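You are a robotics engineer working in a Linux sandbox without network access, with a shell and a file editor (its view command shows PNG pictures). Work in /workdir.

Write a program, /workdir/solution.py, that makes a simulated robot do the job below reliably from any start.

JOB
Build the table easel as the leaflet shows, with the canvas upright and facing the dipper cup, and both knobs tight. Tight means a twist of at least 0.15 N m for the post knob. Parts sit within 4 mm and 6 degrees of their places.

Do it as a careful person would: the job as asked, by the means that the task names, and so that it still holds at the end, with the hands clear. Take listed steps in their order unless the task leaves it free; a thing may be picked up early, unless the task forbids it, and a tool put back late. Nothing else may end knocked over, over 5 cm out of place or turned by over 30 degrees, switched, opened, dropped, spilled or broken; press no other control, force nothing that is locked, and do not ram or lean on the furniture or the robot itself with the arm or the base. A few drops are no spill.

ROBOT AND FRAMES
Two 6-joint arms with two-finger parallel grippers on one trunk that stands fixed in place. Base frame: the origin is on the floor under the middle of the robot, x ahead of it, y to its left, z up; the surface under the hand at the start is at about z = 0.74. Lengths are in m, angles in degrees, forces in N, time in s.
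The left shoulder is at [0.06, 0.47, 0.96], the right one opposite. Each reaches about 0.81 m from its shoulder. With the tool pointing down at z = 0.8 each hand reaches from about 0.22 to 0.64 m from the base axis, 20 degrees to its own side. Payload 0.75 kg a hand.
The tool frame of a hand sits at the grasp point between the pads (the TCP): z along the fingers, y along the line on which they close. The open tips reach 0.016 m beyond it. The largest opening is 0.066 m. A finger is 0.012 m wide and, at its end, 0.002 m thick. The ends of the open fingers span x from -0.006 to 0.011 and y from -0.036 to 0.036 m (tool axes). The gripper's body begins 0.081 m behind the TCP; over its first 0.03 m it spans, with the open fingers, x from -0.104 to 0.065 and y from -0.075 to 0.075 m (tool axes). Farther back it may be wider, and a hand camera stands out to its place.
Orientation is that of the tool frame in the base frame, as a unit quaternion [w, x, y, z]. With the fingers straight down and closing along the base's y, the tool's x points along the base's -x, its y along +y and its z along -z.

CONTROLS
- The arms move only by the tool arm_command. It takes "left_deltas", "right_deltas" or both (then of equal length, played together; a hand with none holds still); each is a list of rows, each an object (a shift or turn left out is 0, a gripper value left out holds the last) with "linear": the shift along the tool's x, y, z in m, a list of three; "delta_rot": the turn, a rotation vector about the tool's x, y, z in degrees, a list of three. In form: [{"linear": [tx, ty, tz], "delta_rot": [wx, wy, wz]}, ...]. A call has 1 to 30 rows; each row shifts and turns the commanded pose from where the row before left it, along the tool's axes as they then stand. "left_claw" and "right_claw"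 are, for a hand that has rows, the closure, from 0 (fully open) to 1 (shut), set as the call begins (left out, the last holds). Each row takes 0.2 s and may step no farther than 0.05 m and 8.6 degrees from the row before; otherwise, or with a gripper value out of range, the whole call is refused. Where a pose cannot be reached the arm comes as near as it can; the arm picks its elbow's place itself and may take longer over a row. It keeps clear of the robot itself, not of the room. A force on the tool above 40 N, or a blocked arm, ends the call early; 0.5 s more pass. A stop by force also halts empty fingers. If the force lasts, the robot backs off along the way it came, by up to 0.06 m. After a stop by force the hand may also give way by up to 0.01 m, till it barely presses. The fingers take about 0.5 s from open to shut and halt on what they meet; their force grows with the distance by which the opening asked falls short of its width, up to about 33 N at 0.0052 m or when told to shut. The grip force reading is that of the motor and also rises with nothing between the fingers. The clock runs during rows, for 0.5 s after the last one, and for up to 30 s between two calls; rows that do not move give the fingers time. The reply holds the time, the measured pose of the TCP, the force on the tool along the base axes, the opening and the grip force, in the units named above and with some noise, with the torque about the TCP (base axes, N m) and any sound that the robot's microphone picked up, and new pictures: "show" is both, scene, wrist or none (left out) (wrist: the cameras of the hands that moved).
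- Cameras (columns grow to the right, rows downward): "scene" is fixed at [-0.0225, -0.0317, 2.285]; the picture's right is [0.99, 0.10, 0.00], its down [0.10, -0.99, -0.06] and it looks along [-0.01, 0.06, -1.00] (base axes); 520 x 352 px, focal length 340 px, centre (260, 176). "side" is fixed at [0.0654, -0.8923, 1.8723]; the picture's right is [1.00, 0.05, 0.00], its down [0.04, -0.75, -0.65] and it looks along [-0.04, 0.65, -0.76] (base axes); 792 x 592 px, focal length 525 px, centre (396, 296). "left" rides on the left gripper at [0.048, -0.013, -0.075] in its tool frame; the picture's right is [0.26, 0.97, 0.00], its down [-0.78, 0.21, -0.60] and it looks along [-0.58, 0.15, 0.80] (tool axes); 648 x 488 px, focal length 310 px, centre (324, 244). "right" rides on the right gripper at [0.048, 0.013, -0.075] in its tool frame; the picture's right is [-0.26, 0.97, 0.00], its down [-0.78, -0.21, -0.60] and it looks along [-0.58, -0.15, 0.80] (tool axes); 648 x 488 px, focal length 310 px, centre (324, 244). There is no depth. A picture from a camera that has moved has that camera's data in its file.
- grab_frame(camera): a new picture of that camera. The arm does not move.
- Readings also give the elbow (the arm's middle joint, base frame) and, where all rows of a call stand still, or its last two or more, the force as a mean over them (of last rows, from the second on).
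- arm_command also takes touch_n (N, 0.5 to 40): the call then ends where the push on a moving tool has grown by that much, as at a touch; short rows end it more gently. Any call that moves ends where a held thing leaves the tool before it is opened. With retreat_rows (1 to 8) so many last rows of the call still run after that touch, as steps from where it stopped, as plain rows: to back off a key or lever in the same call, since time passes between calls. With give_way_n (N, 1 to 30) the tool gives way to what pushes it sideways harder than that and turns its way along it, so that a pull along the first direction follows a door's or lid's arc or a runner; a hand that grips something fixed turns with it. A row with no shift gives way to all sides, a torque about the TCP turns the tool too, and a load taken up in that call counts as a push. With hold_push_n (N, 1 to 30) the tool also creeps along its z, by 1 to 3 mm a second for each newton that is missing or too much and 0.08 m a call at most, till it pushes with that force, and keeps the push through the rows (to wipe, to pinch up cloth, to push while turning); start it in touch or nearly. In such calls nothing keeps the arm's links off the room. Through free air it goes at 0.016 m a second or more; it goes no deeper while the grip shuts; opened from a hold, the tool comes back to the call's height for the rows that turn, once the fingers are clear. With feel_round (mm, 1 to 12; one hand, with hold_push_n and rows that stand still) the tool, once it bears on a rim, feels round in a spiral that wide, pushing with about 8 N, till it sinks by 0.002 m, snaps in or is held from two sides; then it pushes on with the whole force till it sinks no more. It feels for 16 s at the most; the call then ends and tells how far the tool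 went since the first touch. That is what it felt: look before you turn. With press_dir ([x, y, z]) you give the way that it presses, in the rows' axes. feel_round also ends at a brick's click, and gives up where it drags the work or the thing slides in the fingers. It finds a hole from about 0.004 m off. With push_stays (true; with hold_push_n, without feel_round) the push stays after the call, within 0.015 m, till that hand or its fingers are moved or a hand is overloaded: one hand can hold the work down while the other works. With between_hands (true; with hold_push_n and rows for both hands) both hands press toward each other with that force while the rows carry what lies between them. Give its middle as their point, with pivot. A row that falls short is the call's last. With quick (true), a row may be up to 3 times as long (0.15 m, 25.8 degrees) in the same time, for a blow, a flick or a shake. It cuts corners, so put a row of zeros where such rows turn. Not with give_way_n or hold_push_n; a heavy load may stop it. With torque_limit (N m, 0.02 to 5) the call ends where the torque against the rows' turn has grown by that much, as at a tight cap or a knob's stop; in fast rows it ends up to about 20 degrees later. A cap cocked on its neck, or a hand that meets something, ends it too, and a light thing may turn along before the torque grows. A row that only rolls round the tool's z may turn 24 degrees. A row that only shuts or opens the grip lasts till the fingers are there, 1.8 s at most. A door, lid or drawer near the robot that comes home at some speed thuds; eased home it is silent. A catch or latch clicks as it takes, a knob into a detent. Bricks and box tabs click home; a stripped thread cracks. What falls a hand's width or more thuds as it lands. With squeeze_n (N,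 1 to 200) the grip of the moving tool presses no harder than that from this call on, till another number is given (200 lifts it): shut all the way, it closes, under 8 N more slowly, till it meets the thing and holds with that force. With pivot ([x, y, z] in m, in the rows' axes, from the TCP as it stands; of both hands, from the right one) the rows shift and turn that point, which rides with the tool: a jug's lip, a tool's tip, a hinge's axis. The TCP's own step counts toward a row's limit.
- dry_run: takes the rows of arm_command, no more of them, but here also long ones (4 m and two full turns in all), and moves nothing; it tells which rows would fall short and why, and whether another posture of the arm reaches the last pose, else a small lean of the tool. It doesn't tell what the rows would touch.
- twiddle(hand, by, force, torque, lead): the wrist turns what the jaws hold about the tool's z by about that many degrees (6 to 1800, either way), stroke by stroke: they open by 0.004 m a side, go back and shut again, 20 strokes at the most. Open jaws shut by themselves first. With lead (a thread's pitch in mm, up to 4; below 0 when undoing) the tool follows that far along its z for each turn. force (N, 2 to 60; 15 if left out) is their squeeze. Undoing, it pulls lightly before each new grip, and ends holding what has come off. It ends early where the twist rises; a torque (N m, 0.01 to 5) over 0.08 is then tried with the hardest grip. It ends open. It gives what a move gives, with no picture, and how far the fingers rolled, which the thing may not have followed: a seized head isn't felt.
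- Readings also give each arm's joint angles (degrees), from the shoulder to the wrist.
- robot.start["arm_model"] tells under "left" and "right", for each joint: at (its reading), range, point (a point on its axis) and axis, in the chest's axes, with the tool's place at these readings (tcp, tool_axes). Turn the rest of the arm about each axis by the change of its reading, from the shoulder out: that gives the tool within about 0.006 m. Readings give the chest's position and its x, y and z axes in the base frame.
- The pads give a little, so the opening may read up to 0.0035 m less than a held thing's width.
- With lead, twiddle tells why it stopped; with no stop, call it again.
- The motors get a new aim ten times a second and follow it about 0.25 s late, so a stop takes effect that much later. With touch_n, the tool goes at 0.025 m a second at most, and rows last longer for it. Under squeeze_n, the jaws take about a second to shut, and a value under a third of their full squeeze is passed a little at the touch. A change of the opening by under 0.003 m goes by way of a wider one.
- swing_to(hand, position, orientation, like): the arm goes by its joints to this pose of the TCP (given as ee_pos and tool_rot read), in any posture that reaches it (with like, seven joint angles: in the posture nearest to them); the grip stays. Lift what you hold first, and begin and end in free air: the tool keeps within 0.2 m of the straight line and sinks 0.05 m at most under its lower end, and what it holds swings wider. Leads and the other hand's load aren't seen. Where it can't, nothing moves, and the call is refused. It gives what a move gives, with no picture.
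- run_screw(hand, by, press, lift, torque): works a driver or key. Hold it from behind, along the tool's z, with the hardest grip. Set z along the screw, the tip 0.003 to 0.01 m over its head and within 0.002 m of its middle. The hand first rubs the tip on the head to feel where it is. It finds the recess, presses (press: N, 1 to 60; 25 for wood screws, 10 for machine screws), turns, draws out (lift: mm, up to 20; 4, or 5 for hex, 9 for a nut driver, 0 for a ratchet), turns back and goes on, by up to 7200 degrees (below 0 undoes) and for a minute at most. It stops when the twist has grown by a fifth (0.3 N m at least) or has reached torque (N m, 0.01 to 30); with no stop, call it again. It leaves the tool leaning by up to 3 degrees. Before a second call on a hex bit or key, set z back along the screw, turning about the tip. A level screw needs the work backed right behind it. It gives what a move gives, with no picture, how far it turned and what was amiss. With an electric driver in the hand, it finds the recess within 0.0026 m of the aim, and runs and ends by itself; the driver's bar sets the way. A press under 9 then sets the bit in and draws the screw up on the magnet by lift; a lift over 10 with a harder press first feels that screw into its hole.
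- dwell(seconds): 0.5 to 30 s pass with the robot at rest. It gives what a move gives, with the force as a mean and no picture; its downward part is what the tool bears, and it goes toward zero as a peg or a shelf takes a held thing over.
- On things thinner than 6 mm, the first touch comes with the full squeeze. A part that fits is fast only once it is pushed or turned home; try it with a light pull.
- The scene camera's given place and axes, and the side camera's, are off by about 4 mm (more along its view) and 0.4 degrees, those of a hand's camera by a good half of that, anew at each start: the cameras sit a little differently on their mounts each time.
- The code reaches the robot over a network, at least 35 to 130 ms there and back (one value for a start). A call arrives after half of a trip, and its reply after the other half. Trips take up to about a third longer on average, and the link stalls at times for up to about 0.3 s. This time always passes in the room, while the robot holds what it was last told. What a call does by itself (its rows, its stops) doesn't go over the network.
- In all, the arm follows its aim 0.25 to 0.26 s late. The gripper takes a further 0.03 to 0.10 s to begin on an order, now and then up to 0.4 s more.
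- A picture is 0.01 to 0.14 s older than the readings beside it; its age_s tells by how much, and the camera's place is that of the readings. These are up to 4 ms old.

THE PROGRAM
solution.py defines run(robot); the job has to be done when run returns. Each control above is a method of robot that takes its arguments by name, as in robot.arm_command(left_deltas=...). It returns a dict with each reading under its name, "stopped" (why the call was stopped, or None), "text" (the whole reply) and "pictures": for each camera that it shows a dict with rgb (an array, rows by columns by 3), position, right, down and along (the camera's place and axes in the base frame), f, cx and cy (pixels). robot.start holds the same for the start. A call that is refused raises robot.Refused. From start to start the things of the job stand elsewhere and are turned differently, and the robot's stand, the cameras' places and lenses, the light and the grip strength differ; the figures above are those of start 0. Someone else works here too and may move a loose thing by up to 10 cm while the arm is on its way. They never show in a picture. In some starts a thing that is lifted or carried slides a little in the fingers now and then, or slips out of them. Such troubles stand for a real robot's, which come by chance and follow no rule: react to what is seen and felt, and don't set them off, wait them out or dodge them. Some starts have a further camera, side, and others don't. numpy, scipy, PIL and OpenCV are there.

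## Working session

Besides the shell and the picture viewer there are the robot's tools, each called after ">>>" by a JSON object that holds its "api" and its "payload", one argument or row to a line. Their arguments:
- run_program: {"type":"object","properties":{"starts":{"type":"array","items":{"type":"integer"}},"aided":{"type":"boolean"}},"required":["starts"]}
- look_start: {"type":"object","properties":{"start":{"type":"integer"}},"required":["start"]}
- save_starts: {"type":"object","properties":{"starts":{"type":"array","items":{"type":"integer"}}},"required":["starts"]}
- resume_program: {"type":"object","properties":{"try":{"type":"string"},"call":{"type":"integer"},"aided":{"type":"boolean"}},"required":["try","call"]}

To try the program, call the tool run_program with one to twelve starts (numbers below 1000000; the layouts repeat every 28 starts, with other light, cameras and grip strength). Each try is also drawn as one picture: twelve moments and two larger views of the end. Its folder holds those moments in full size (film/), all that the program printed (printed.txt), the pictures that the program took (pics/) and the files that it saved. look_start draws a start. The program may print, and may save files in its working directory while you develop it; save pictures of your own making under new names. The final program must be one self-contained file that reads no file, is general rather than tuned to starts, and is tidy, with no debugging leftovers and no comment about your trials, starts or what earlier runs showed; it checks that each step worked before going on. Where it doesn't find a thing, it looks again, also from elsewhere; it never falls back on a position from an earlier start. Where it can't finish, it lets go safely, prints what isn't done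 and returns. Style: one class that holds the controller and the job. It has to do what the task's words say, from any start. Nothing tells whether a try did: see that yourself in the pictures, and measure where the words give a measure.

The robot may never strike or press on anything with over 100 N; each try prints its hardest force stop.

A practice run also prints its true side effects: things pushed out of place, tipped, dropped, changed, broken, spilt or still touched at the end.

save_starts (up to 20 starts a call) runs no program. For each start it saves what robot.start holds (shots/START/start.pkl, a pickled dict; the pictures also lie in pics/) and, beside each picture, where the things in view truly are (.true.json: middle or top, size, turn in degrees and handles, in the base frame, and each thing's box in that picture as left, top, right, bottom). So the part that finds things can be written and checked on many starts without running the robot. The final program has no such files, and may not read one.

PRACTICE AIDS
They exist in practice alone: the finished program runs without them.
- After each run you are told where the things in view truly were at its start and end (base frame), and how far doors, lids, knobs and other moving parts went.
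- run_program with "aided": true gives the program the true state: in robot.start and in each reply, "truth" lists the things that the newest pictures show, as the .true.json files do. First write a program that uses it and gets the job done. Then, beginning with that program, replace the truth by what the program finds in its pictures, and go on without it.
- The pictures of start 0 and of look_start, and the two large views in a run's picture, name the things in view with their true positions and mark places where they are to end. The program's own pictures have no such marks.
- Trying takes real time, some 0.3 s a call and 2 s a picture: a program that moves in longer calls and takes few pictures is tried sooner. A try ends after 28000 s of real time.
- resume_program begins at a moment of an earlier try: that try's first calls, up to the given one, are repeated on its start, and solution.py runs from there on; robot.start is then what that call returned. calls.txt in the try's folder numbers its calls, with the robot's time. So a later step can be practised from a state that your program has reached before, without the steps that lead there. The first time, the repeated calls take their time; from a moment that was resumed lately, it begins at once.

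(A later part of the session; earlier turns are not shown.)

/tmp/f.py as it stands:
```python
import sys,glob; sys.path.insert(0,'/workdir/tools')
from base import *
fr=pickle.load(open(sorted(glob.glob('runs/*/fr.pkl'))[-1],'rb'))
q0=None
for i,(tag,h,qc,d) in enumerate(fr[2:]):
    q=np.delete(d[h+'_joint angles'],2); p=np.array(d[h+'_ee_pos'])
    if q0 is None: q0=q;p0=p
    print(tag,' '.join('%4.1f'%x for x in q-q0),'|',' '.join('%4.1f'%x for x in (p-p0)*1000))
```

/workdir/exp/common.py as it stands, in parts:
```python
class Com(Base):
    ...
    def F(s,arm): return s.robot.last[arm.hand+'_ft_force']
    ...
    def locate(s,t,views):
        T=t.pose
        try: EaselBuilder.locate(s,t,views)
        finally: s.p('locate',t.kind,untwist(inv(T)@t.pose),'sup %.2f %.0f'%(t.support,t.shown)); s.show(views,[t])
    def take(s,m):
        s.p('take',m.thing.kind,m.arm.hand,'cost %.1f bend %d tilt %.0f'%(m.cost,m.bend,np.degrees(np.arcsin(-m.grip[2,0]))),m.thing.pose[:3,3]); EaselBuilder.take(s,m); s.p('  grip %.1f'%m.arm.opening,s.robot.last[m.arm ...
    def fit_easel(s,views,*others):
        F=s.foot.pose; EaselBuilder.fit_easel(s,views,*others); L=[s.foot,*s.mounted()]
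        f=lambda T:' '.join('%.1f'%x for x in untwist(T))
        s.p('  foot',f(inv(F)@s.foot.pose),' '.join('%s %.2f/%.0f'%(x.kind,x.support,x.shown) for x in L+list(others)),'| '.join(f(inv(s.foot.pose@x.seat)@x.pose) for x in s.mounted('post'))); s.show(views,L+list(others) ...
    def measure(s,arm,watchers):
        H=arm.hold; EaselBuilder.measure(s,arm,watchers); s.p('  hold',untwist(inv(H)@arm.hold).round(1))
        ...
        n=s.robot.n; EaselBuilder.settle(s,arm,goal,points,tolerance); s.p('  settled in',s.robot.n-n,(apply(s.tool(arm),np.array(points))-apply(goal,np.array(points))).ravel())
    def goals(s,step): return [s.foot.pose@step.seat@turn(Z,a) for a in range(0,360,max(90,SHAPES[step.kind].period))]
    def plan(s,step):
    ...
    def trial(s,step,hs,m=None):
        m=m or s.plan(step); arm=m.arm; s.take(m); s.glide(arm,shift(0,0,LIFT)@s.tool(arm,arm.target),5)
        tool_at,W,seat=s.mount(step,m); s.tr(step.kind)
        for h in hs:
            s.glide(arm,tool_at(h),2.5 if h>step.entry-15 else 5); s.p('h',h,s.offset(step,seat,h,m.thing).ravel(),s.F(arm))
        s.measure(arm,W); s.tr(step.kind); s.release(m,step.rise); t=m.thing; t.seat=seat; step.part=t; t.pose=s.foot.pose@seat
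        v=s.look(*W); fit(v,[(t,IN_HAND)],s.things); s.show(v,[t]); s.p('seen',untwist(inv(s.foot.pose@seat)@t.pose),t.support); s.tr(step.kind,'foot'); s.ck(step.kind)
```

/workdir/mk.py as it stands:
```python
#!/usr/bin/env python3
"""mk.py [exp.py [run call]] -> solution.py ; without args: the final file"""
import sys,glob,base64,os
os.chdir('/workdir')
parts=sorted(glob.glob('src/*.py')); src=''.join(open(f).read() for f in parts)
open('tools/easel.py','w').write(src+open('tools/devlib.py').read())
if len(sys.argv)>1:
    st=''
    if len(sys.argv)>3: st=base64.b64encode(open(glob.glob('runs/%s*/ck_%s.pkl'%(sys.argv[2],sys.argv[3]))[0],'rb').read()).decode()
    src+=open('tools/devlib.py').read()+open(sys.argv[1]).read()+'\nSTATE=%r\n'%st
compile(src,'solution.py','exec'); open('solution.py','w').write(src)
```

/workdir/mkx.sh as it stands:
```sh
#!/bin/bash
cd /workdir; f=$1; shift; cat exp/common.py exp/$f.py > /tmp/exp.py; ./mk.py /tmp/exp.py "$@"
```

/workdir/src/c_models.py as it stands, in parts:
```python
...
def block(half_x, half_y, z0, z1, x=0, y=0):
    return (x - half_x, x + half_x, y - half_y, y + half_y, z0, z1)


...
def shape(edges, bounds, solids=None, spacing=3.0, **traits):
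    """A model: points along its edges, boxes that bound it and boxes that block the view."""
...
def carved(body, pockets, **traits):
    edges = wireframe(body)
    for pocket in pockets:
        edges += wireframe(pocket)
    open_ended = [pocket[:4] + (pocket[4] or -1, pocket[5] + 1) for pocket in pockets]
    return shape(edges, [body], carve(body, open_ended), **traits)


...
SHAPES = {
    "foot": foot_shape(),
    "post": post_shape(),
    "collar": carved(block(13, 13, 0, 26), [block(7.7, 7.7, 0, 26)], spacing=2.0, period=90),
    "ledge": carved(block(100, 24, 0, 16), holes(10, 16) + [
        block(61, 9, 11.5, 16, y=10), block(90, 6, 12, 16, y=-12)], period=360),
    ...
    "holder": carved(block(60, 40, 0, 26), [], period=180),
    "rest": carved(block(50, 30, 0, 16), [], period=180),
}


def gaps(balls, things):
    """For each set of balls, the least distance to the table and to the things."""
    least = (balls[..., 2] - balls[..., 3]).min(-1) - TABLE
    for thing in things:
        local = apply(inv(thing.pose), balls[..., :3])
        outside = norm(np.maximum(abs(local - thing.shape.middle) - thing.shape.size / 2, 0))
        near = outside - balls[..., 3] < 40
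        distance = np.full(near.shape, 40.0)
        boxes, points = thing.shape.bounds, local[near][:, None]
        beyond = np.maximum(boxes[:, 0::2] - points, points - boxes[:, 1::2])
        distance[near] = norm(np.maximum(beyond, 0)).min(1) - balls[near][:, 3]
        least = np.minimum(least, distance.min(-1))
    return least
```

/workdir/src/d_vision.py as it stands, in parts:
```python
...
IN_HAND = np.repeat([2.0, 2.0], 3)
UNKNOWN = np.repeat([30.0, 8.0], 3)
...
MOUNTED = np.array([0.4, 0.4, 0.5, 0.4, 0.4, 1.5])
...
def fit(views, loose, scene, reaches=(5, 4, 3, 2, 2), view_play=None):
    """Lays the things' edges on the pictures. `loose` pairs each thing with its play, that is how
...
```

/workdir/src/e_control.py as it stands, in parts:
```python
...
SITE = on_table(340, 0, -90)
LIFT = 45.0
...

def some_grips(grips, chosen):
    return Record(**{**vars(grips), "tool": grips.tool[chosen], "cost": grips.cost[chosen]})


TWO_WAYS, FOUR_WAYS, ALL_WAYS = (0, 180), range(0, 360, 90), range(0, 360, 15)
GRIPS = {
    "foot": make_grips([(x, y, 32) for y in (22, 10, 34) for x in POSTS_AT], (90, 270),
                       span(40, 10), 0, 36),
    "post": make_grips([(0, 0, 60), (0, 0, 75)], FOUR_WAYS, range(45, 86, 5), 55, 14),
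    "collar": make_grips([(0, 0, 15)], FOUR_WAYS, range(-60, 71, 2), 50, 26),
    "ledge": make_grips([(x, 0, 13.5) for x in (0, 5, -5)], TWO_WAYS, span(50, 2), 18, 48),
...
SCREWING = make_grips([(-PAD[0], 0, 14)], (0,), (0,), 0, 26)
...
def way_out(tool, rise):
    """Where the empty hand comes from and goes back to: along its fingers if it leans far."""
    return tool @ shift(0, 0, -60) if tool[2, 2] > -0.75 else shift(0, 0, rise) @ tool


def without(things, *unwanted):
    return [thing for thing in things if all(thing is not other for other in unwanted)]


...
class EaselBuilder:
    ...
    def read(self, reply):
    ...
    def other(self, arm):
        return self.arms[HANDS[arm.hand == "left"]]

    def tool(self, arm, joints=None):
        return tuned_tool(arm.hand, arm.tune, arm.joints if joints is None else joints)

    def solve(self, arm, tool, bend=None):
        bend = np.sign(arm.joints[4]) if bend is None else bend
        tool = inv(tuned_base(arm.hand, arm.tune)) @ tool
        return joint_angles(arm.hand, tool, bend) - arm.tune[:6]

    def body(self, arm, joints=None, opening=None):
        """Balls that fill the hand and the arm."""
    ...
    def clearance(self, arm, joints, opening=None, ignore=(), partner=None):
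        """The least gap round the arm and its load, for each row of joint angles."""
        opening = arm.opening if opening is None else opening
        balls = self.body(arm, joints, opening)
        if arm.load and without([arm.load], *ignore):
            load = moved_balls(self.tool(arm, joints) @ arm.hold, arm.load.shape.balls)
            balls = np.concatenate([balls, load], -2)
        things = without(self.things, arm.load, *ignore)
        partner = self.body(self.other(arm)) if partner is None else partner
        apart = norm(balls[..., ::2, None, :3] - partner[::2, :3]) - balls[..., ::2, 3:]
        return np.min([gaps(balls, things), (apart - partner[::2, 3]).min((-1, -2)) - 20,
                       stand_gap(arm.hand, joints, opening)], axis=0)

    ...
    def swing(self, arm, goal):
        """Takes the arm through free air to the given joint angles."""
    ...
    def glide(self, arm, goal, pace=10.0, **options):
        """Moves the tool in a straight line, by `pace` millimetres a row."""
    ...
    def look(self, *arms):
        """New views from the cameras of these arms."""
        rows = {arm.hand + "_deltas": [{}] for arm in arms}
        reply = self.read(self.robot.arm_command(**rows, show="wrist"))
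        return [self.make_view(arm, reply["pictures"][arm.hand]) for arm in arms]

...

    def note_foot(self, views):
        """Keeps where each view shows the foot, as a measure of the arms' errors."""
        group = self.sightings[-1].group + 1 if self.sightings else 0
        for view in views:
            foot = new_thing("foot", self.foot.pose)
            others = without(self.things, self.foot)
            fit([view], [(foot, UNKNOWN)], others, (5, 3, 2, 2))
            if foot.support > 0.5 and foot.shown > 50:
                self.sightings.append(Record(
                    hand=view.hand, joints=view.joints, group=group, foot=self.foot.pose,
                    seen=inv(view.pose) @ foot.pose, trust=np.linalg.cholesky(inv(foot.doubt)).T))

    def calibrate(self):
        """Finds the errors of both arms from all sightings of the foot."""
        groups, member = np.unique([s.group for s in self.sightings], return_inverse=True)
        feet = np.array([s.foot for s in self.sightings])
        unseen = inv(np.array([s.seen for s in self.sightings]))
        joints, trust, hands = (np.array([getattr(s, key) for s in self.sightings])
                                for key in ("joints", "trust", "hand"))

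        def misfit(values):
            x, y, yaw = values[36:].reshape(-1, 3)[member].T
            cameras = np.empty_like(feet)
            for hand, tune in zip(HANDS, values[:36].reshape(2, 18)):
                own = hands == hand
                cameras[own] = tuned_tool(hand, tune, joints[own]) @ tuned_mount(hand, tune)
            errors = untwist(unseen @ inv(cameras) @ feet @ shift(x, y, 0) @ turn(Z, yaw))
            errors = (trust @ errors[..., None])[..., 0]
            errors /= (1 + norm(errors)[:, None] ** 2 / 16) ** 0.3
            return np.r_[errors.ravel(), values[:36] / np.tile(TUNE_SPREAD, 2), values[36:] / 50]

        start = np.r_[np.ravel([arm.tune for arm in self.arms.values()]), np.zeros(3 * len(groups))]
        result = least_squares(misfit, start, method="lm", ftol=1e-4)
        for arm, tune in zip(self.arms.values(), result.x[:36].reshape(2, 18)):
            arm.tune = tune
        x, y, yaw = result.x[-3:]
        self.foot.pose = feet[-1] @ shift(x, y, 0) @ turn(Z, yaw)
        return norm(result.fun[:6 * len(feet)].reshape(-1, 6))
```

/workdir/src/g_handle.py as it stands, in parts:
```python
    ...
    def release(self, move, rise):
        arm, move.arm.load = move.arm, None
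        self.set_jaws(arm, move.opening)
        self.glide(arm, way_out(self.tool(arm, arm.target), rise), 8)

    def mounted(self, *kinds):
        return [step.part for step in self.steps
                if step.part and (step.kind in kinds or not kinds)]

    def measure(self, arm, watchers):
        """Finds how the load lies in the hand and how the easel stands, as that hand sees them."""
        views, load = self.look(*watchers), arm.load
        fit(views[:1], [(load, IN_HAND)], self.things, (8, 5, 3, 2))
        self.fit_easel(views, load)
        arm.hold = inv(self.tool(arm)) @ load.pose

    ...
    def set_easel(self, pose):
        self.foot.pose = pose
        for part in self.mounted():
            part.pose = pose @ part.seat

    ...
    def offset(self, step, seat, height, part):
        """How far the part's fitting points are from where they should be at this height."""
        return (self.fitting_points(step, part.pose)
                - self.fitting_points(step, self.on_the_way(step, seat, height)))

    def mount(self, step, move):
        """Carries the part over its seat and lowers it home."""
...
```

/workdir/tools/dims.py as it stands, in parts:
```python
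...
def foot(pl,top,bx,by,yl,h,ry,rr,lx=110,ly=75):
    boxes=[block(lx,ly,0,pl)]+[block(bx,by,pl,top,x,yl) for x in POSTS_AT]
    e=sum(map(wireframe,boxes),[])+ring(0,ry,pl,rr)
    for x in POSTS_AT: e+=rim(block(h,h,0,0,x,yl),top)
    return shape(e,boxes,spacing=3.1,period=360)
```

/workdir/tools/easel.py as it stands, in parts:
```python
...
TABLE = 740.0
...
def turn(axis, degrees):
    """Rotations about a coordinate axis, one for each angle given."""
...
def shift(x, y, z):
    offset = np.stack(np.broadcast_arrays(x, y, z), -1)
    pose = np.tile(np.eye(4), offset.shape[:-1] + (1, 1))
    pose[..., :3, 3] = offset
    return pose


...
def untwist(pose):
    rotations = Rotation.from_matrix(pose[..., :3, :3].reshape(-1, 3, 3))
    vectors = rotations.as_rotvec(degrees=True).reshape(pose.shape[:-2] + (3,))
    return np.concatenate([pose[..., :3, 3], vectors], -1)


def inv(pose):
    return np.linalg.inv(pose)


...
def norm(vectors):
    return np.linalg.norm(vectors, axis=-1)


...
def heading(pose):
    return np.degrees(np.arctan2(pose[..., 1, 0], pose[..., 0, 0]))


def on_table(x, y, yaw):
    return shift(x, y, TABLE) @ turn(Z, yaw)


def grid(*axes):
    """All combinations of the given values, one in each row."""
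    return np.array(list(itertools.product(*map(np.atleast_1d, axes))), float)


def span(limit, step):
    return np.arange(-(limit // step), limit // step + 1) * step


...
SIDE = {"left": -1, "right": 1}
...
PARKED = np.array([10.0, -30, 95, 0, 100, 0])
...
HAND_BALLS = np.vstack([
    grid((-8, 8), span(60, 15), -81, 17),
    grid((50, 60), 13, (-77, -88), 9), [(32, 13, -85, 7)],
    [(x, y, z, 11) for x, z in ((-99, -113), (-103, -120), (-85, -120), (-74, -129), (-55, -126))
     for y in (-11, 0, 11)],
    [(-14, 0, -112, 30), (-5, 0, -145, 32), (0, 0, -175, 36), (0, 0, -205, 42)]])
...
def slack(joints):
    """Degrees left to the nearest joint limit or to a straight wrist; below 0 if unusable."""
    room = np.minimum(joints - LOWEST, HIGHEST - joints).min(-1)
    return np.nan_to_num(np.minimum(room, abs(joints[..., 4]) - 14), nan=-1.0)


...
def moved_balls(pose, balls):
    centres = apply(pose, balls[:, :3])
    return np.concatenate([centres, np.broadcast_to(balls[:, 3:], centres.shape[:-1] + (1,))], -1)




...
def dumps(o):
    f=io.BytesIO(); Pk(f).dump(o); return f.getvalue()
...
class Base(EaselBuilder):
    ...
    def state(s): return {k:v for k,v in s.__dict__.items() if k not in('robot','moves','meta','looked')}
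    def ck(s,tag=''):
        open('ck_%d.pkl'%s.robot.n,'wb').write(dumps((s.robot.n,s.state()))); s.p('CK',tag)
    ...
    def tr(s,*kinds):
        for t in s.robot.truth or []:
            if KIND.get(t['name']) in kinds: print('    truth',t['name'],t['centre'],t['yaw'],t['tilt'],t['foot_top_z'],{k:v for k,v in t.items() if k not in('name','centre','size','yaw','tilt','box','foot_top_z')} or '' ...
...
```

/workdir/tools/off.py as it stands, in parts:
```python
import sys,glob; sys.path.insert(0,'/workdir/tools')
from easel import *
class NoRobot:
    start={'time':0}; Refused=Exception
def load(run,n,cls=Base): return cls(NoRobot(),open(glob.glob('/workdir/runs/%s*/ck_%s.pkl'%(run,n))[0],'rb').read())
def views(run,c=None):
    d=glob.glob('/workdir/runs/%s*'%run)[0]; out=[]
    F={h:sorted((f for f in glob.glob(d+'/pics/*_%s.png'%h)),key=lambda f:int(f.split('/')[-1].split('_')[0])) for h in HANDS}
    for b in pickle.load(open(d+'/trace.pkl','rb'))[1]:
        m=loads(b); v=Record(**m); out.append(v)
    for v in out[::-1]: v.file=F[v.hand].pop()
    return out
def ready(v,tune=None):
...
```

```bash
cd /workdir && python3 - <<'E'
p='src/c_models.py'; s=open(p).read()
s=s.replace('''    """For each set of balls, the least distance to the table and to the things."""
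    least = (balls[..., 2] - balls[..., 3]).min(-1) - TABLE
''','''    """For each set of balls, the least distance to the things, up to 40."""
    least = np.full(balls.shape[:-2], 40.0)
''')
s=s.replace('''        distance = np.full(near.shape, 40.0)
        boxes, points = thing.shape.bounds, local[near][:, None]
        beyond = np.maximum(boxes[:, 0::2] - points, points - boxes[:, 1::2])
        distance[near] = norm(np.maximum(beyond, 0)).min(1) - balls[near][:, 3]
        least = np.minimum(least, distance.min(-1))
''','''        if near.any():
            distance = np.full(near.shape, 40.0)
            boxes, points = thing.shape.bounds, local[near][:, None]
            beyond = np.maximum(boxes[:, 0::2] - points, points - boxes[:, 1::2])
            distance[near] = norm(np.maximum(beyond, 0)).min(1) - balls[near][:, 3]
            least = np.minimum(least, distance.min(-1))
''')
s=s.replace('''    "rest": carved(block(50, 30, 0, 16), [], period=180),
}
''','''    "rest": carved(block(50, 30, 0, 16), [], period=180),
}


def obstacle(pose, *boxes):
    boxes = np.array(boxes, float)
    low, high = boxes[:, 0::2].min(0), boxes[:, 1::2].max(0)
    return Record(pose=pose, shape=Record(bounds=boxes, middle=(low + high) / 2, size=high - low))


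TABLE_TOP = obstacle(np.eye(4), (-400, 1500, -1500, 1500, 0, TABLE))
PLATFORM = obstacle(np.eye(4), (-400, 168, -800, 800, 0, 830))
''')
open(p,'w').write(s)
p='src/e_control.py'; s=open(p).read()
s=s.replace("things = without(self.things, arm.load, *ignore)","things = without(self.things, arm.load, *ignore) + [TABLE_TOP, PLATFORM]")
i=s.index('    def note_foot'); j=s.index('    def calibrate')
s=s[:i]+'''    def note_foot(self, views):
        """Keeps where each view shows the foot, as a measure of the arms' errors."""
        group = self.sightings[-1].group + 1 if self.sightings else 0
        pose = on_table(*self.foot.pose[:2, 3], heading(self.foot.pose))
        for view in views:
            self.set_easel(self.foot.pose)
            loose = [(self.foot, UNKNOWN)] + [(part, MOUNTED / 2) for part in self.mounted()]
            before = self.foot.pose
            fit([view], loose, self.things, (3, 2, 2))
            if self.foot.support > 0.5 and self.foot.shown > 30:
                self.sightings.append(Record(
                    hand=view.hand, joints=view.joints, group=group, foot=pose,
                    seen=inv(view.pose) @ self.foot.pose,
                    trust=np.linalg.cholesky(inv(self.foot.doubt)).T))
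            self.set_easel(before)

'''+s[j:]
s=s.replace("        self.foot.pose = feet[-1] @ shift(x, y, 0) @ turn(Z, yaw)","        self.set_easel(feet[-1] @ shift(x, y, 0) @ turn(Z, yaw))")
open(p,'w').write(s)
E
cat > src/f_plan.py <<'E'

    # ------------------------------------------------------------ choosing grips

    def rate(self, arm, thing, pose, rise, grips, wanted=True):
        """The cost of each grip, with the wrist bent either way, for taking or leaving the thing at
        this pose by a vertical stroke of `rise`. Infinite where it cannot be done."""
        heights = np.linspace(0, rise, int(rise / 30) + 2)
        stroke = (shift(0, 0, heights) @ pose)[:, None] @ grips.tool
        away = way_out(stroke[0], rise)
        tools = np.concatenate([stroke, [(stroke[0] + away) / 2, away]])
        joints = np.stack([self.solve(arm, tools, bend) for bend in (1, -1)], 1)
        room = slack(joints).min(0)
        usable = wanted & (room > 2) & (np.ptp(joints, axis=0).max(-1) < 90)
        cost = np.full(usable.shape, np.inf)
        if usable.any():
            joints, resting = joints[:, usable], self.body(self.other(arm), PARKED)
            gap = self.clearance(arm, joints, grips.opening, [thing], resting)
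            palm = moved_balls(self.tool(arm, joints[0]), HAND_BALLS * (1, SIDE[arm.hand], 1, 1))
            own = gaps(palm, [Record(shape=thing.shape, pose=pose)])
            tight = np.min([gap.min(0), own - 3, gap[-1] - 8], axis=0)
            cost[usable] = (np.where(tight > 1.5, 0, np.inf) + 3 * np.maximum(8 - tight, 0)
                            + np.maximum(14 - room[usable], 0)
                            + 0.4 * np.maximum(55 - joints[..., 2].min(0), 0))
        return cost

    def options(self, thing, poses, rise, grips):
        """For each arm and each of the poses, the costs of the grips there."""
        return [Record(arm=arm, pose=pose, grips=grips,
                       costs=self.rate(arm, thing, pose, rise, grips) + grips.cost)
                for arm in self.arms.values() for pose in poses]

    def best_move(self, thing, options, pose):
        """The best of the options that also lets the hand take or leave the thing at this pose."""
        best = None
        for arm in self.arms.values():
            own = [option for option in options if option.arm is arm]
            wanted = np.any([np.isfinite(option.costs) for option in own], axis=0)
            if not wanted.any():
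                continue
            grips = own[0].grips
            costs = self.rate(arm, thing, pose, LIFT, grips, wanted) + [o.costs for o in own]
            k, up, i = np.unravel_index(costs.argmin(), costs.shape)
            if costs[k, up, i] < (best.cost if best else np.inf):
                best = Record(arm=arm, thing=thing, goal=own[k].pose, cost=costs[k, up, i],
                              bend=1 - 2 * up, grip=grips.tool[i], opening=grips.opening)
        return best

    def free_spots(self, thing, taboo=()):
        """Poses on the table with room round the thing, the handier ones mostly first."""
        x, y, yaw = grid(range(250, 560, 25), span(400, 25), range(0, 360, 30)).T
        effort = norm(np.c_[x, y] - (thing.pose[:2, 3] + SITE[:2, 3]) / 2)
        order = np.argsort(effort + self.random.uniform(0, 250, len(x)))
        others = without(self.things, thing) + [PLATFORM, *taboo]
        for some in np.array_split(order, 50):
            poses = on_table(x[some], y[some], yaw[some])
            yield from poses[gaps(moved_balls(poses, thing.shape.balls), others) > 22]

    def move_aside(self, thing, onward=None, taboo=()):
        """A move to a free spot on the table, from which one of the onward options is open."""
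        taking = self.options(thing, [thing.pose], LIFT, GRIPS[thing.kind])
        moves = []
        for spot in itertools.islice(self.free_spots(thing, taboo), 500):
            move = self.best_move(thing, taking, spot)
            later = move and onward and self.best_move(thing, onward, spot)
            if later or (move and not onward):
                move.goal, move.cost = spot, move.cost + (later.cost if later else 0)
                moves.append(move)
            if len(moves) == 12:
                break
        return cheapest(moves)

    def plan(self, step):
        """The next move for a step: to the seat if that can be done, else to a better spot."""
        parts = [t for t in self.things if t.kind == step.kind and t.seat is None]
        turns = range(0, 360, max(90, SHAPES[step.kind].period))
        seats = self.foot.pose @ step.seat @ turn(Z, turns)
        grips = SCREWING if step.kind == "knob" else GRIPS[step.kind]
        onward = self.options(parts[0], seats, step.rise, grips)
        move = cheapest(self.best_move(part, onward, part.pose) for part in parts)
        if move:
            move.final = True
        elif step.kind != "post":
            move = cheapest(self.move_aside(part, onward) for part in parts)
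            if move:
                move.final = False
        return move
E
python3 - <<'E'
p='/workdir/src/e_control.py'; s=open(p).read()
s=s.replace('''    return tool @ shift(0, 0, -60) if tool[2, 2] > -0.75 else shift(0, 0, rise) @ tool
''','''    return np.where(tool[..., 2:3, 2:3] > -0.75, tool @ shift(0, 0, -60), shift(0, 0, rise) @ tool)


def cheapest(moves):
    return min(filter(None, moves), key=lambda move: move.cost, default=None)
''')
i=s.index('def some_grips'); j=s.index('TWO_WAYS, FOUR')
s=s[:i]+s[j:]
open(p,'w').write(s)
p='/workdir/src/g_handle.py'; s=open(p).read()
s=s.replace('''    def mounted(self''','''    def lift(self, arm):
        self.glide(arm, shift(0, 0, LIFT) @ self.tool(arm, arm.target), 5)

    def put_down(self, move):
        """Carries the thing to its spot on the table and leaves it there."""
        arm, thing = move.arm, move.thing
        self.swing(arm, self.solve(arm, shift(0, 0, LIFT) @ move.goal @ inv(arm.hold)))
        self.see_load(arm, self.look(arm))
        for height, pace in ((LIFT, 10), (4, 6), (-1.5, 2)):
            self.glide(arm, shift(0, 0, height) @ move.goal @ inv(arm.hold), pace)
        thing.pose = on_table(*thing.pose[:2, 3], heading(thing.pose))
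        self.release(move, LIFT)
        self.locate(thing, self.look(arm))

    def see_load(self, arm, views):
        """Finds how the load lies between the pads."""
        fit(views, [(arm.load, IN_HAND)], self.things, (8, 5, 3, 2))
        arm.hold = inv(self.tool(arm)) @ arm.load.pose

    def mounted(self''')
s=s.replace("        fit(views[:1], [(load, IN_HAND)], self.things, (8, 5, 3, 2))\n","        self.see_load(arm, views[:1])\n")
open(p,'w').write(s)
p='/workdir/exp/common.py'; s=open(p).read()
i=s.index('    def goals(s')
s=s[:i]+'''    def trial(s,step,hs,end=True):
        while True:
            t=time.process_time(); m=s.plan(step); arm=m.arm; s.p('plan %.1fs'%(time.process_time()-t),m.final,m.goal[:3,3],heading(m.goal)); s.take(m); s.lift(arm)
            if m.final: break
            s.put_down(m); s.ck('relay')
        tool_at,W,seat=s.mount(step,m); s.tr(step.kind)
        for h in hs:
            s.glide(arm,tool_at(h),2.5 if h>step.entry-15 else 5); s.p('h',h,s.offset(step,seat,h,m.thing).ravel().round(1),s.F(arm))
        s.measure(arm,W); s.tr(step.kind); t=m.thing
        if not end: s.m=m; s.ck('held'); return m
        s.release(m,step.rise); t.seat=seat; step.part=t; t.pose=s.foot.pose@seat
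        v=s.look(*W); s.fit_easel(v); s.p('seen',untwist(inv(s.foot.pose@seat)@t.pose),t.support); s.tr(step.kind,'foot'); s.note_foot(v); s.p(s.calibrate()[-4:]); s.ck(step.kind)
'''
open(p,'w').write(s)
E
cat > /tmp/c6.py <<'E'
from off import *
c=load('023',212); c.sightings=pickle.load(open('/tmp/S.pkl','rb')); c.calibrate(); 
for t in c.things:
    if t.seat is None and t is not c.foot: t.pose=shift(0,0,(746 if t.kind=='canvas' else 740)-t.pose[2,3])@t.pose
for st in c.steps[3:5]:
    t=time.time(); m=c.plan(st); print(time.time()-t,m.arm.hand,m.final,m.cost,m.goal[:3,3])
c.robot.n=212; open('runs/023_start2/ck_212.pkl','wb').write(dumps((212,c.state())))
E
cat > exp/e6.py <<'E'
class Dev(Com):
    def main(s):
        s.trial(s.steps[3],(150,140,110,80,50,20,5,-1.5))
        s.trial(s.steps[4],(124,115,90,60,30,5,-1.5))
        s.trial(s.steps[5],(2,0,-2,-4))
E
./mk.py && ./py /tmp/c6.py && ./mkx.sh e6 023 212
```

```text
5.32759690284729 left True 29.314832113420373 [371.2  -78.01 777.7 ]
0.9333274364471436 left True 28.42421482245758 [360.31   1.88 803.7 ]
```

>>> {"api": "resume_program", "payload": {
  "try": "023_start2",
  "call": 212,
  "aided": true
}}

```text
start 2: the program ran to its end; ended at 522 s after 116 calls; force stops 0; side effects: none; picture: runs/024_start2/film.png
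truly, at the start (base frame, m): easel foot middle [0.369, 0.048, 0.759], turned -103.0 degrees; easel post middle [0.58, 0.251, 0.851], turned -107.0 degrees; square collar middle [0.46, 0.269, 0.753], turned -157.0 degrees; easel post middle [0.559, 0.184, 0.851], turned -107.0 degrees; square collar middle [0.376, 0.229, 0.753], turned -143.0 degrees; grooved ledge middle [0.377, 0.399, 0.748], turned 48.0 degrees; landscape canvas middle [0.519, -0.185, 0.791], turned -92.0 degrees; clamp bar middle [0.473, -0.321, 0.748], turned 163.0 degrees; head rail middle [0.286, -0.153, 0.746], turned -171.0 degrees; dipper cup middle [0.224, 0.194, 0.754], turned 30.0 degrees; post knob middle [0.526, -0.069, 0.748], turned 117.0 degrees; post knob middle [0.515, -0.015, 0.748], turned -76.0 degrees; post holder middle [0.57, 0.217, 0.753], turned -107.0 degrees; canvas rest middle [0.519, -0.185, 0.748], turned -92.0 degrees
truly, at the end (base frame, m): easel foot middle [0.342, 0.0, 0.759], turned -89.0 degrees; easel post middle [0.363, 0.079, 0.855], turned -179.0 degrees; square collar middle [0.366, -0.08, 0.791], turned -90.0 degrees; easel post middle [0.366, -0.081, 0.855], turned -179.0 degrees; square collar middle [0.364, 0.08, 0.791], turned -89.0 degrees; grooved ledge middle [0.355, -0.001, 0.812], turned -89.0 degrees; landscape canvas middle [0.365, 0.0, 0.86], turned -90.0 degrees; clamp bar middle [0.473, -0.321, 0.748], turned 163.0 degrees; head rail middle [0.286, -0.153, 0.746], turned -171.0 degrees; dipper cup middle [0.224, 0.194, 0.754], turned 30.0 degrees; post knob middle [0.526, -0.069, 0.748], turned 117.0 degrees; post knob middle [0.515, -0.015, 0.748], turned -76.0 degrees; post holder middle [0.569, 0.218, 0.753], turned -107.0 degrees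; canvas rest middle [0.519, -0.185, 0.748], turned -92.0 degrees; leaflet middle [0.704, -0.105, 0.873], turned -87.0 degrees
.812] -89.0 1 [0.803, 0.821] 
[291 463s]   foot 0.7 -1.0 1.4 -0.3 0.2 0.3 foot 0.69/85 post 0.76/123 post 0.59/58 collar 0.79/11 collar 0.84/10 ledge 0.89/198 0.0 -0.1 0.4 -0.0 0.4 0.0| 0.0 -0.0 -0.1 -0.4 -0.1 -0.1
[291 463s] seen [ 0.35  0.24 -0.22  0.03 -0.15  0.03] 0.8892270133448095
    truth easel foot [0.342, 0.0, 0.759] -89.0 0 [0.74, 0.778] 
    truth grooved ledge [0.355, -0.001, 0.812] -89.0 0 [0.804, 0.82] 
[291 463s] [1.23 1.39 2.   2.26]
[291 463s] CK ledge
[291 463s] plan 0.1s True [371.63   1.59 815.2 ] -88.67198873194964
[291 463s] take canvas right cost 18.2 bend 1 tilt -20 [ 524. -183.  746.]
[301 478s] locate canvas [-0.18  2.33 -0.06 -0.13 -0.01  0.25] sup 0.72 40
[305 484s]   settled in 2 [0.71 0.47 0.1 ]
[306 486s]   grip 15.1 21.0 [ 0.67  0.4  -0.07  0.15 -0.1  -0.12]
[313 495s]   foot -1.1 0.4 -0.7 -0.1 0.1 -0.4 foot 0.84/118 post 0.52/4 post 0.75/92 collar 0.00/0 collar 0.00/0 ledge 0.91/191 canvas 0.83/34 -0.0 0.0 -0.0 -0.0 -0.0 0.1| -0.1 -0.1 -0.0 -0.5 0.1 -0.1
[313 495s]   hold [ 0.7 -0.3  0.7  0.1 -0.2  0.2]
[316 503s]   foot 0.0 -0.8 0.1 0.0 0.0 0.1 foot 0.81/127 post 0.65/4 post 0.78/64 collar 0.00/0 collar 0.00/0 ledge 0.90/145 canvas 0.88/65 0.1 0.0 -0.0 -0.2 0.1 -0.0| -0.0 -0.0 -0.0 -0.5 0.1 -0.1
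[316 503s]   hold [ 0.5  0.1 -0.2  0.1 -0.4  0. ]
[320 510s]   settled in 4 [-0.32 -0.04 -0.33 -0.49 -0.04 -0.59]
    truth landscape canvas [0.365, 0.0, 0.867] -89.0 1 [0.822, 0.913] 
[321 511s] h 2 [ 0.  -0.4  1.7 -0.4 -0.4  1.5] [1.4, -0.5, 1.4]
[322 511s] h 0 [ 0.4 -0.5  1.3 -0.1 -0.5  1.3] [-0.4, 1.0, 0.7]
[323 512s] h -2 [ 0.7 -0.1  2.6  0.2 -0.1  2.2] [1.1, 0.8, 2.9]
[324 513s] h -4 [1.1 0.5 4.3 0.4 0.5 3.8] [-0.6, 0.2, 3.9]
[325 514s]   foot 0.0 -0.3 -0.1 -0.0 -0.0 -0.0 foot 0.81/127 post 0.64/4 post 0.75/64 collar 0.00/0 collar 0.00/0 ledge 0.89/145 canvas 0.79/48 0.1 0.0 -0.0 -0.2 0.1 -0.1| 0.0 0.0 -0.0 -0.5 0.1 0.0
[325 514s]   hold [ 1.2 -0.3 -0.4 -0.2 -0.5 -0.3]
    truth landscape canvas [0.366, 0.0, 0.86] -90.0 1 [0.815, 0.905] 
[328 522s]   foot 0.6 0.1 1.4 -0.1 -0.1 -0.1 foot 0.82/142 post 0.72/57 post 0.70/125 collar 0.00/0 collar 0.26/4 ledge 0.86/219 canvas 0.86/68 0.2 0.1 0.1 -0.1 0.6 -0.1| -0.1 -0.0 -0.1 -0.5 0.0 -0.2
[328 522s] seen [-0.02  0.05 -0.08 -0.21 -0.03  0.12] 0.863153365709232
    truth easel foot [0.342, 0.0, 0.759] -89.0 0 [0.74, 0.778] 
    truth landscape canvas [0.365, 0.0, 0.86] -90.0 0 [0.815, 0.905] 
[328 522s] [2.06 2.27 1.37 1.51]
[328 522s] CK canvas
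[328 522s] CK end
real 257 s cpu 31
```

```bash
cd /workdir && grep -v "truth easel\|0.753\]" runs/024_start2/printed.txt | cut -c1-150 | head -64; cat > exp/e6.py <<'E'
class Dev(Com):
    def main(s):
        s.trial(s.steps[6],(24,16,8,2,-2,-6))
        s.trial(s.steps[7],(18,12,6,0,-3))
        s.trial(s.steps[8],(12,10,8),end=False)
E
./mkx.sh e6 024 328
```

```text
[212 326s] plan 4.9s True [371.2  -78.01 777.7 ] -89.36257241957846
[212 326s] take collar left cost 29.3 bend -1 tilt 52 [465. 271. 740.]
[221 344s] locate collar [-0.51  3.15 -0.5   0.01  0.02  0.58] sup 0.91 79
[224 348s]   settled in 1 [-0.52 -0.65  0.1 ]
[225 350s]   grip 25.0 21.2 [-0.1  -0.35 -0.09 -0.43  0.35  0.22]
[233 365s]   foot 1.1 -0.7 0.6 -0.1 -0.1 0.1 foot 0.84/105 post 0.80/122 post 0.71/59 collar 0.93/44 collar 0.70/106 -0.2 -0.0 -0.0 0.1 -0.3 -0.5| -0.
[233 365s]   hold [-0.3 -3.5  0.3  2.6  0.3  0.5]
[236 369s]   foot -0.2 -0.1 -0.0 0.0 -0.1 0.0 foot 0.83/99 post 0.73/68 post 0.65/58 collar 0.88/36 collar 0.75/100 -0.1 -0.0 0.1 0.0 -0.3 0.3| -0.1 -
[236 369s]   hold [ 0.  -1.4  0.  -3.1 -0.2  0.1]
[238 372s]   settled in 2 [-0.09  0.14 -0.64 -0.09  0.14 -0.64]
    truth square collar [0.366, -0.079, 0.951] -90.0 3 [0.937, 0.965] 
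    truth square collar [0.364, 0.081, 0.791] -89.0 0 [0.778, 0.804] 
[239 374s] h 150 [0.3 0.1 0.7 0.3 0.1 0.7] [0.0, -1.1, 0.8]
[240 375s] h 140 [ 0.5 -0.2  1.7  0.5 -0.2  1.7] [0.4, -1.5, 2.3]
[241 377s] h 110 [-0.2  0.8  1.2 -0.2  0.8  1.2] [0.0, -1.0, 1.8]
[242 379s] h 80 [0.3 0.6 1.7 0.3 0.6 1.7] [0.7, -2.5, 1.2]
[243 380s] h 50 [ 0.   1.9 -0.3  0.   1.9 -0.3] [-0.9, 1.4, 1.4]
[244 382s] h 20 [ 0.6 -0.5  8.   0.6 -0.5  8. ] [-5.2, 8.4, 6.0]
[245 383s] h 5 [0.3 0.2 3.4 0.3 0.2 3.4] [-4.1, 7.8, 3.5]
[246 384s] h -1.5 [ 0.4 -0.1  2.9  0.4 -0.1  2.9] [-2.7, 9.0, 2.7]
[247 385s]   foot -0.7 1.0 -0.7 -0.0 0.3 -0.0 foot 0.71/118 post 0.68/78 post 0.67/60 collar 0.82/35 collar 0.72/63 0.1 0.1 0.3 -0.3 0.1 0.1| 0.0 -0.0
[247 385s]   hold [-0.1  3.   0.3  2.3  0.5 -0.1]
    truth square collar [0.366, -0.081, 0.792] -90.0 1 [0.779, 0.805] 
    truth square collar [0.364, 0.08, 0.791] -89.0 0 [0.778, 0.804] 
[250 391s]   foot -0.0 0.1 0.0 0.1 -0.0 -0.0 foot 0.76/160 post 0.68/110 post 0.71/64 collar 0.79/87 collar 0.81/87 0.0 -0.0 0.4 -0.2 -0.2 1.5| -0.1 0
[250 391s] seen [ 0.31  0.44 -0.08 -0.19  0.05 -0.24] 0.8098027284357845
    truth square collar [0.366, -0.08, 0.791] -90.0 0 [0.778, 0.804] 
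    truth square collar [0.364, 0.08, 0.791] -89.0 0 [0.778, 0.804] 
[250 391s] [1.8  1.13 1.44 1.88]
[250 391s] CK collar
[250 391s] plan 1.5s True [361.28   1.62 803.7 ] -89.11983222593297
[250 391s] take ledge left cost 28.4 bend 1 tilt 16 [382. 401. 740.]
[258 406s] locate ledge [ 0.92  0.03 -0.07 -0.04 -0.04 -0.17] sup 0.89 120
[261 411s]   settled in 1 [-0.39 -0.38  0.57]
[262 413s]   grip 47.8 21.1 [ 1.22 -0.46 -0.01 -0.12 -0.1  -0.43]
[272 429s]   foot -0.1 -0.7 -0.5 0.1 0.0 0.3 foot 0.77/79 post 0.90/56 post 0.70/61 collar 0.58/53 collar 0.85/44 ledge 0.75/226 -0.1 0.1 0.4 -0.3 -0.
[272 429s]   hold [-0.2 -0.   0.3 -0.3 -0.1  0.1]
[275 434s]   foot -0.1 0.7 -0.5 0.0 0.1 -0.1 foot 0.79/84 post 0.86/24 post 0.65/21 collar 0.62/53 collar 0.75/51 ledge 0.86/231 -0.0 0.1 0.0 -0.2 -0.
[275 434s]   hold [-0.1 -0.1  0.2 -0.5  0.1  0. ]
[280 441s]   settled in 5 [ 0.27 -0.33  0.46 -0.06 -0.34  0.33]
    truth grooved ledge [0.354, -0.001, 0.946] -89.0 1 [0.937, 0.955] 
[281 443s] h 124 [-0.1  0.1  1.2  0.   0.1  1.1] [0.0, -0.5, 1.6]
[282 444s] h 115 [-0.1  0.1  1.5  0.   0.1  1.5] [0.9, -0.6, 1.5]
[283 446s] h 90 [ 0.1 -0.3  1.5 -0.1 -0.3  1.4] [-0.1, -0.6, 0.3]
[284 447s] h 60 [-0.2  0.2  0.9 -0.5  0.2  0.7] [0.5, -0.2, 0.5]
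[285 449s] h 30 [ 0.5 -0.7  1.8  0.3 -0.7  1.8] [-0.5, -0.8, 0.8]
[286 451s] h 5 [-0.4 -0.   1.4 -0.1 -0.   1.4] [0.8, -0.4, 1.0]
[287 452s] h -1.5 [ 0.4 -0.7  2.8  0.1 -0.7  3.1] [0.3, 0.7, 2.9]
[288 452s]   foot -0.7 0.6 0.8 0.0 -0.0 -0.2 foot 0.61/83 post 0.80/65 post 0.73/29 collar 0.78/10 collar 0.79/10 ledge 0.89/195 0.1 -0.0 0.3 -0.1 0.6
[288 452s]   hold [ 0.   0.1 -0.2  0.4  0.  -0. ]
    truth grooved ledge [0.355, -0.001, 0.812] -89.0 1 [0.803, 0.821] 
[291 463s]   foot 0.7 -1.0 1.4 -0.3 0.2 0.3 foot 0.69/85 post 0.76/123 post 0.59/58 collar 0.79/11 collar 0.84/10 ledge 0.89/198 0.0 -0.1 0.4 -0.0 0.4
[291 463s] seen [ 0.35  0.24 -0.22  0.03 -0.15  0.03] 0.8892270133448095
    truth grooved ledge [0.355, -0.001, 0.812] -89.0 0 [0.804, 0.82] 
[291 463s] [1.23 1.39 2.   2.26]
[291 463s] CK ledge
[291 463s] plan 0.1s True [371.63   1.59 815.2 ] -88.67198873194964
[291 463s] take canvas right cost 18.2 bend 1 tilt -20 [ 524. -183.  746.]
[301 478s] locate canvas [-0.18  2.33 -0.06 -0.13 -0.01  0.25] sup 0.72 40
[305 484s]   settled in 2 [0.71 0.47 0.1 ]
[306 486s]   grip 15.1 21.0 [ 0.67  0.4  -0.07  0.15 -0.1  -0.12]
[313 495s]   foot -1.1 0.4 -0.7 -0.1 0.1 -0.4 foot 0.84/118 post 0.52/4 post 0.75/92 collar 0.00/0 collar 0.00/0 ledge 0.91/191 canvas 0.83/34 -0.0 0.
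[313 495s]   hold [ 0.7 -0.3  0.7  0.1 -0.2  0.2]
[316 503s]   foot 0.0 -0.8 0.1 0.0 0.0 0.1 foot 0.81/127 post 0.65/4 post 0.78/64 collar 0.00/0 collar 0.00/0 ledge 0.90/145 canvas 0.88/65 0.1 0.0 -0
```

>>> {"api": "resume_program", "payload": {
  "try": "024_start2",
  "call": 328,
  "aided": true
}}

```text
start 2: the program ran to its end; ended at 724 s after 130 calls; force stops 0; side effects: ea nut1 is still touched; picture: runs/025_start2/film.png
truly, at the start (base frame, m): easel foot middle [0.369, 0.048, 0.759], turned -103.0 degrees; easel post middle [0.58, 0.251, 0.851], turned -107.0 degrees; square collar middle [0.46, 0.269, 0.753], turned -157.0 degrees; easel post middle [0.559, 0.184, 0.851], turned -107.0 degrees; square collar middle [0.376, 0.229, 0.753], turned -143.0 degrees; grooved ledge middle [0.377, 0.399, 0.748], turned 48.0 degrees; landscape canvas middle [0.519, -0.185, 0.791], turned -92.0 degrees; clamp bar middle [0.473, -0.321, 0.748], turned 163.0 degrees; head rail middle [0.286, -0.153, 0.746], turned -171.0 degrees; dipper cup middle [0.224, 0.194, 0.754], turned 30.0 degrees; post knob middle [0.526, -0.069, 0.748], turned 117.0 degrees; post knob middle [0.515, -0.015, 0.748], turned -76.0 degrees; post holder middle [0.57, 0.217, 0.753], turned -107.0 degrees; canvas rest middle [0.519, -0.185, 0.748], turned -92.0 degrees
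truly, at the end (base frame, m): easel foot middle [0.342, 0.001, 0.759], turned -89.0 degrees; easel post middle [0.364, 0.08, 0.855], turned -179.0 degrees; square collar middle [0.366, -0.079, 0.791], turned -89.0 degrees; easel post middle [0.366, -0.079, 0.855], turned -179.0 degrees; square collar middle [0.364, 0.081, 0.791], turned -89.0 degrees; grooved ledge middle [0.355, 0.001, 0.812], turned -89.0 degrees; landscape canvas middle [0.365, 0.001, 0.86], turned -90.0 degrees; clamp bar middle [0.365, 0.0, 0.909], turned -89.0 degrees; head rail middle [0.366, 0.0, 0.942], turned 91.0 degrees; dipper cup middle [0.224, 0.194, 0.754], turned 30.0 degrees; post knob middle [0.526, -0.069, 0.748], turned 117.0 degrees; post knob middle [0.364, 0.079, 0.964], turned -86.0 degrees; post holder middle [0.569, 0.218, 0.753], turned -107.0 degrees; canvas rest middle [0.519, -0.185, 0.748], turned -92.0 degrees; leaflet middle [0.704, -0.105, 0.873], turned -87.0 degrees
 canvas 0.75/8 clamp 0.50/76 rail 0.75/101 0.1 -0.1 0.0 0.1 0.1 -0.0| 0.0 -0.1 0.0 0.2 0.1 -0.0
[413 638s] seen [-0.02 -0.44  0.45 -0.07 -0.24  0.34] 0.7517789151677364
    truth easel foot [0.342, 0.001, 0.759] -89.0 0 [0.74, 0.778] 
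    truth head rail [0.366, 0.0, 0.942] 91.0 1 [0.936, 0.948] 
[413 638s] [2.06 2.27 1.37 1.51]
[413 638s] CK rail
[413 638s] plan 19.6s False [425. 150. 740.] -120.00000000000004
[413 638s] take knob left cost 51.8 bend 1 tilt -40 [520. -13. 740.]
[422 671s] locate knob [ 0.89  1.34 -0.18 -0.01 -0.01  1.63] sup 0.79 51
[425 675s]   settled in 1 [ 0.1  -0.32  0.54]
[426 677s]   grip 24.4 20.8 [ 1.48 -0.4   1.09 -0.19 -0.17  0.16]
[435 691s] locate knob [-0.69  0.41  0.09 -0.01 -0.02  1.96] sup 0.88 49
[435 691s] CK relay
[435 691s] plan 0.1s True [370.35  81.6  948.  ] -89.0161376479891
[435 691s] take knob left cost 11.7 bend 1 tilt 0 [425.29 150.32 740.09]
[438 695s] locate knob [-0.66 -0.01  0.07  0.   -0.   -4.99] sup 0.71 57
[441 700s]   settled in 1 [-0.76  0.08 -0.39]
[442 701s]   grip 25.1 21.2 [-0.46  0.67 -1.19  0.27 -0.1  -0.04]
[449 714s]   foot -1.4 -0.3 0.3 -0.4 0.2 -0.0 foot 0.90/32 post 0.00/0 post 0.85/18 collar 0.00/0 collar 0.00/0 ledge 0.40/1 canvas 0.54/4 clamp 0.43/28 rail 0.82/74 knob 0.45/72 0.0 0.0 0.0 -0.0 0.0 0.0| 0.1 -0.1 0.0 0.1 0.2 -0.1
[449 714s]   hold [-0.9 -0.5 -1.  -1.2 -2.5 -0. ]
[452 717s]   foot 0.0 -0.1 -2.0 -0.0 -0.1 0.2 foot 0.87/29 post 0.00/0 post 0.74/17 collar 0.00/0 collar 0.00/0 ledge 0.47/2 canvas 0.47/4 clamp 0.44/23 rail 0.79/72 knob 0.61/69 0.0 0.0 0.0 -0.0 0.0 -0.0| 0.2 0.0 0.0 -0.2 0.3 -0.2
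[452 717s]   hold [ 0.1 -0.   0.2  0.1 -0.7 -0.1]
[454 721s]   settled in 2 [-0.04  0.44  0.1  -0.04  0.44  0.1 ]
    truth post knob [0.526, -0.069, 0.748] 117.0 0 [0.74, 0.756] 
    truth post knob [0.363, 0.08, 0.971] -86.0 3 [0.962, 0.98] 
[455 722s] h 12 [-0.   0.3 -0.7 -0.   0.3 -0.7] [0.7, -0.8, 2.2]
[456 723s] h 10 [ 0.2  0.2 -0.4  0.2  0.2 -0.4] [1.0, -0.3, 2.2]
[457 723s] h 8 [0.3 0.3 0.1 0.3 0.3 0.1] [0.0, -1.0, 1.3]
[458 724s]   foot -0.4 0.0 0.5 0.1 -0.2 0.1 foot 0.84/28 post 0.00/0 post 0.77/9 collar 0.00/0 collar 0.00/0 ledge 0.48/2 canvas 0.50/4 clamp 0.37/29 rail 0.84/46 knob 0.65/67 0.0 -0.0 -0.0 0.0 0.0 -0.0| 0.1 -0.1 -0.0 0.1 0.2 -0.1
[458 724s]   hold [ 0.5 -0.   0.3  0.3 -0.8 -0. ]
    truth post knob [0.526, -0.069, 0.748] 117.0 0 [0.74, 0.756] 
    truth post knob [0.364, 0.079, 0.964] -86.0 3 [0.955, 0.973] 
[458 724s] CK held
[458 724s] CK end
real 322 s cpu 41
```

```bash
cd /workdir && grep -v "truth easel\|0.753\]" runs/025_start2/printed.txt | grep -v "  foot " | cut -c1-130 | head -48; ./st 025; ./st 025 413 452 458
```

```text
[328 522s] plan 0.3s True [371.73   1.61 905.2 ] -89.01623264283931
[328 522s] take clamp right cost 16.9 bend 1 tilt 15 [ 478. -319.  740.]
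[334 530s] locate clamp [-5.77  0.11  0.14  0.01 -0.03 -0.25] sup 0.87 44
[340 539s]   settled in 4 [-0.59 -0.59 -0.16]
[341 540s]   grip 27.1 21.2 [ 1.19 -0.13  0.06  0.18 -0.36  0.16]
[352 554s]   hold [ 1.   0.1  1.6 -1.6 -0.3 -0.3]
[355 558s]   hold [ 1.7  0.2  0.3  1.5  0.2 -0. ]
[362 568s]   settled in 7 [ 0.42  0.1   0.2   0.49  0.1  -0.4 ]
    truth clamp bar [0.365, 0.0, 0.947] -89.0 1 [0.938, 0.956] 
[363 570s] h 24 [ 0.7 -0.3  1.2  0.1 -0.3  0.8] [-0.5, 0.3, 1.0]
[364 571s] h 16 [ 1.1 -0.6  1.   0.3 -0.6  0.7] [-0.2, 1.5, 2.1]
[365 572s] h 8 [ 1.2 -0.7  1.7  0.2 -0.7  1.4] [0.3, 0.4, 1.8]
[366 573s] h 2 [ 1.4 -0.6 -0.7  0.3 -0.7 -0.8] [0.5, 1.5, 0.5]
[367 574s] h -2 [ 1.8 -0.3  0.5  0.3 -0.3  0.2] [-0.6, 1.9, 1.3]
[368 575s] h -6 [ 2.  -0.2  2.4  0.4 -0.2  1.7] [1.7, 1.4, 4.2]
[369 576s]   hold [ 1.1 -0.   0.2  0.5 -0.1  0.2]
    truth clamp bar [0.366, -0.001, 0.909] -90.0 0 [0.901, 0.917] 
[372 582s] seen [ 0.07  0.1  -0.1   0.04 -0.13 -0.47] 0.3535995583026204
    truth clamp bar [0.366, 0.0, 0.909] -90.0 0 [0.901, 0.917] 
[372 582s] [2.06 2.27 1.37 1.51]
[372 582s] CK clamp
[372 582s] plan 0.2s True [371.73   1.61 936.  ] 90.98381914582536
[372 582s] take rail right cost 17.1 bend 1 tilt 20 [ 291. -151.  740.]
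[383 597s] locate rail [-0.    0.41 -0.26 -0.03 -0.01  0.28] sup 0.93 50
[386 602s]   settled in 1 [-0.47 -0.22  0.5 ]
[387 603s]   grip 23.0 21.0 [-0.1   0.77  0.24  0.2   0.08 -0.16]
[398 618s]   hold [-1.1 -0.2  0.1  5.2 -0.2  0.3]
[401 622s]   hold [-0.8  0.5  1.6 -3.6  0.8 -0.5]
[404 626s]   settled in 3 [-0.03  0.22  0.43  0.17  0.22  0.24]
    truth head rail [0.365, 0.0, 0.966] 91.0 1 [0.959, 0.974] 
[405 628s] h 18 [ 0.2 -0.   1.   0.5 -0.   0.1] [0.0, -0.1, 0.5]
[406 629s] h 12 [ 0.1 -0.1  1.2  0.6 -0.1  0.3] [0.5, 0.8, 0.7]
[407 630s] h 6 [ 0.2 -0.2  0.6  0.9 -0.2 -0.3] [-0.2, 1.4, 1.6]
[408 631s] h 0 [0.6 0.3 3.  1.4 0.3 3. ] [0.2, 0.9, 4.4]
[409 632s] h -3 [1.4 1.6 5.1 1.4 1.6 6.5] [0.6, 1.3, 7.4]
[410 632s]   hold [-0.3 -0.2 -0.  -1.5  1.2  0.2]
    truth head rail [0.366, 0.001, 0.942] 91.0 1 [0.936, 0.948] 
[413 638s] seen [-0.02 -0.44  0.45 -0.07 -0.24  0.34] 0.7517789151677364
    truth head rail [0.366, 0.0, 0.942] 91.0 1 [0.936, 0.948] 
[413 638s] [2.06 2.27 1.37 1.51]
[413 638s] CK rail
[413 638s] plan 19.6s False [425. 150. 740.] -120.00000000000004
[413 638s] take knob left cost 51.8 bend 1 tilt -40 [520. -13. 740.]
[422 671s] locate knob [ 0.89  1.34 -0.18 -0.01 -0.01  1.63] sup 0.79 51
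[425 675s]   settled in 1 [ 0.1  -0.32  0.54]
[426 677s]   grip 24.4 20.8 [ 1.48 -0.4   1.09 -0.19 -0.17  0.16]
[435 691s] locate knob [-0.69  0.41  0.09 -0.01 -0.02  1.96] sup 0.88 49
[435 691s] CK relay
['334', '352', '355', '369', '372', '383', '398', '401', '410', '413', '422', '435', '438', '449', '452', '458']
```

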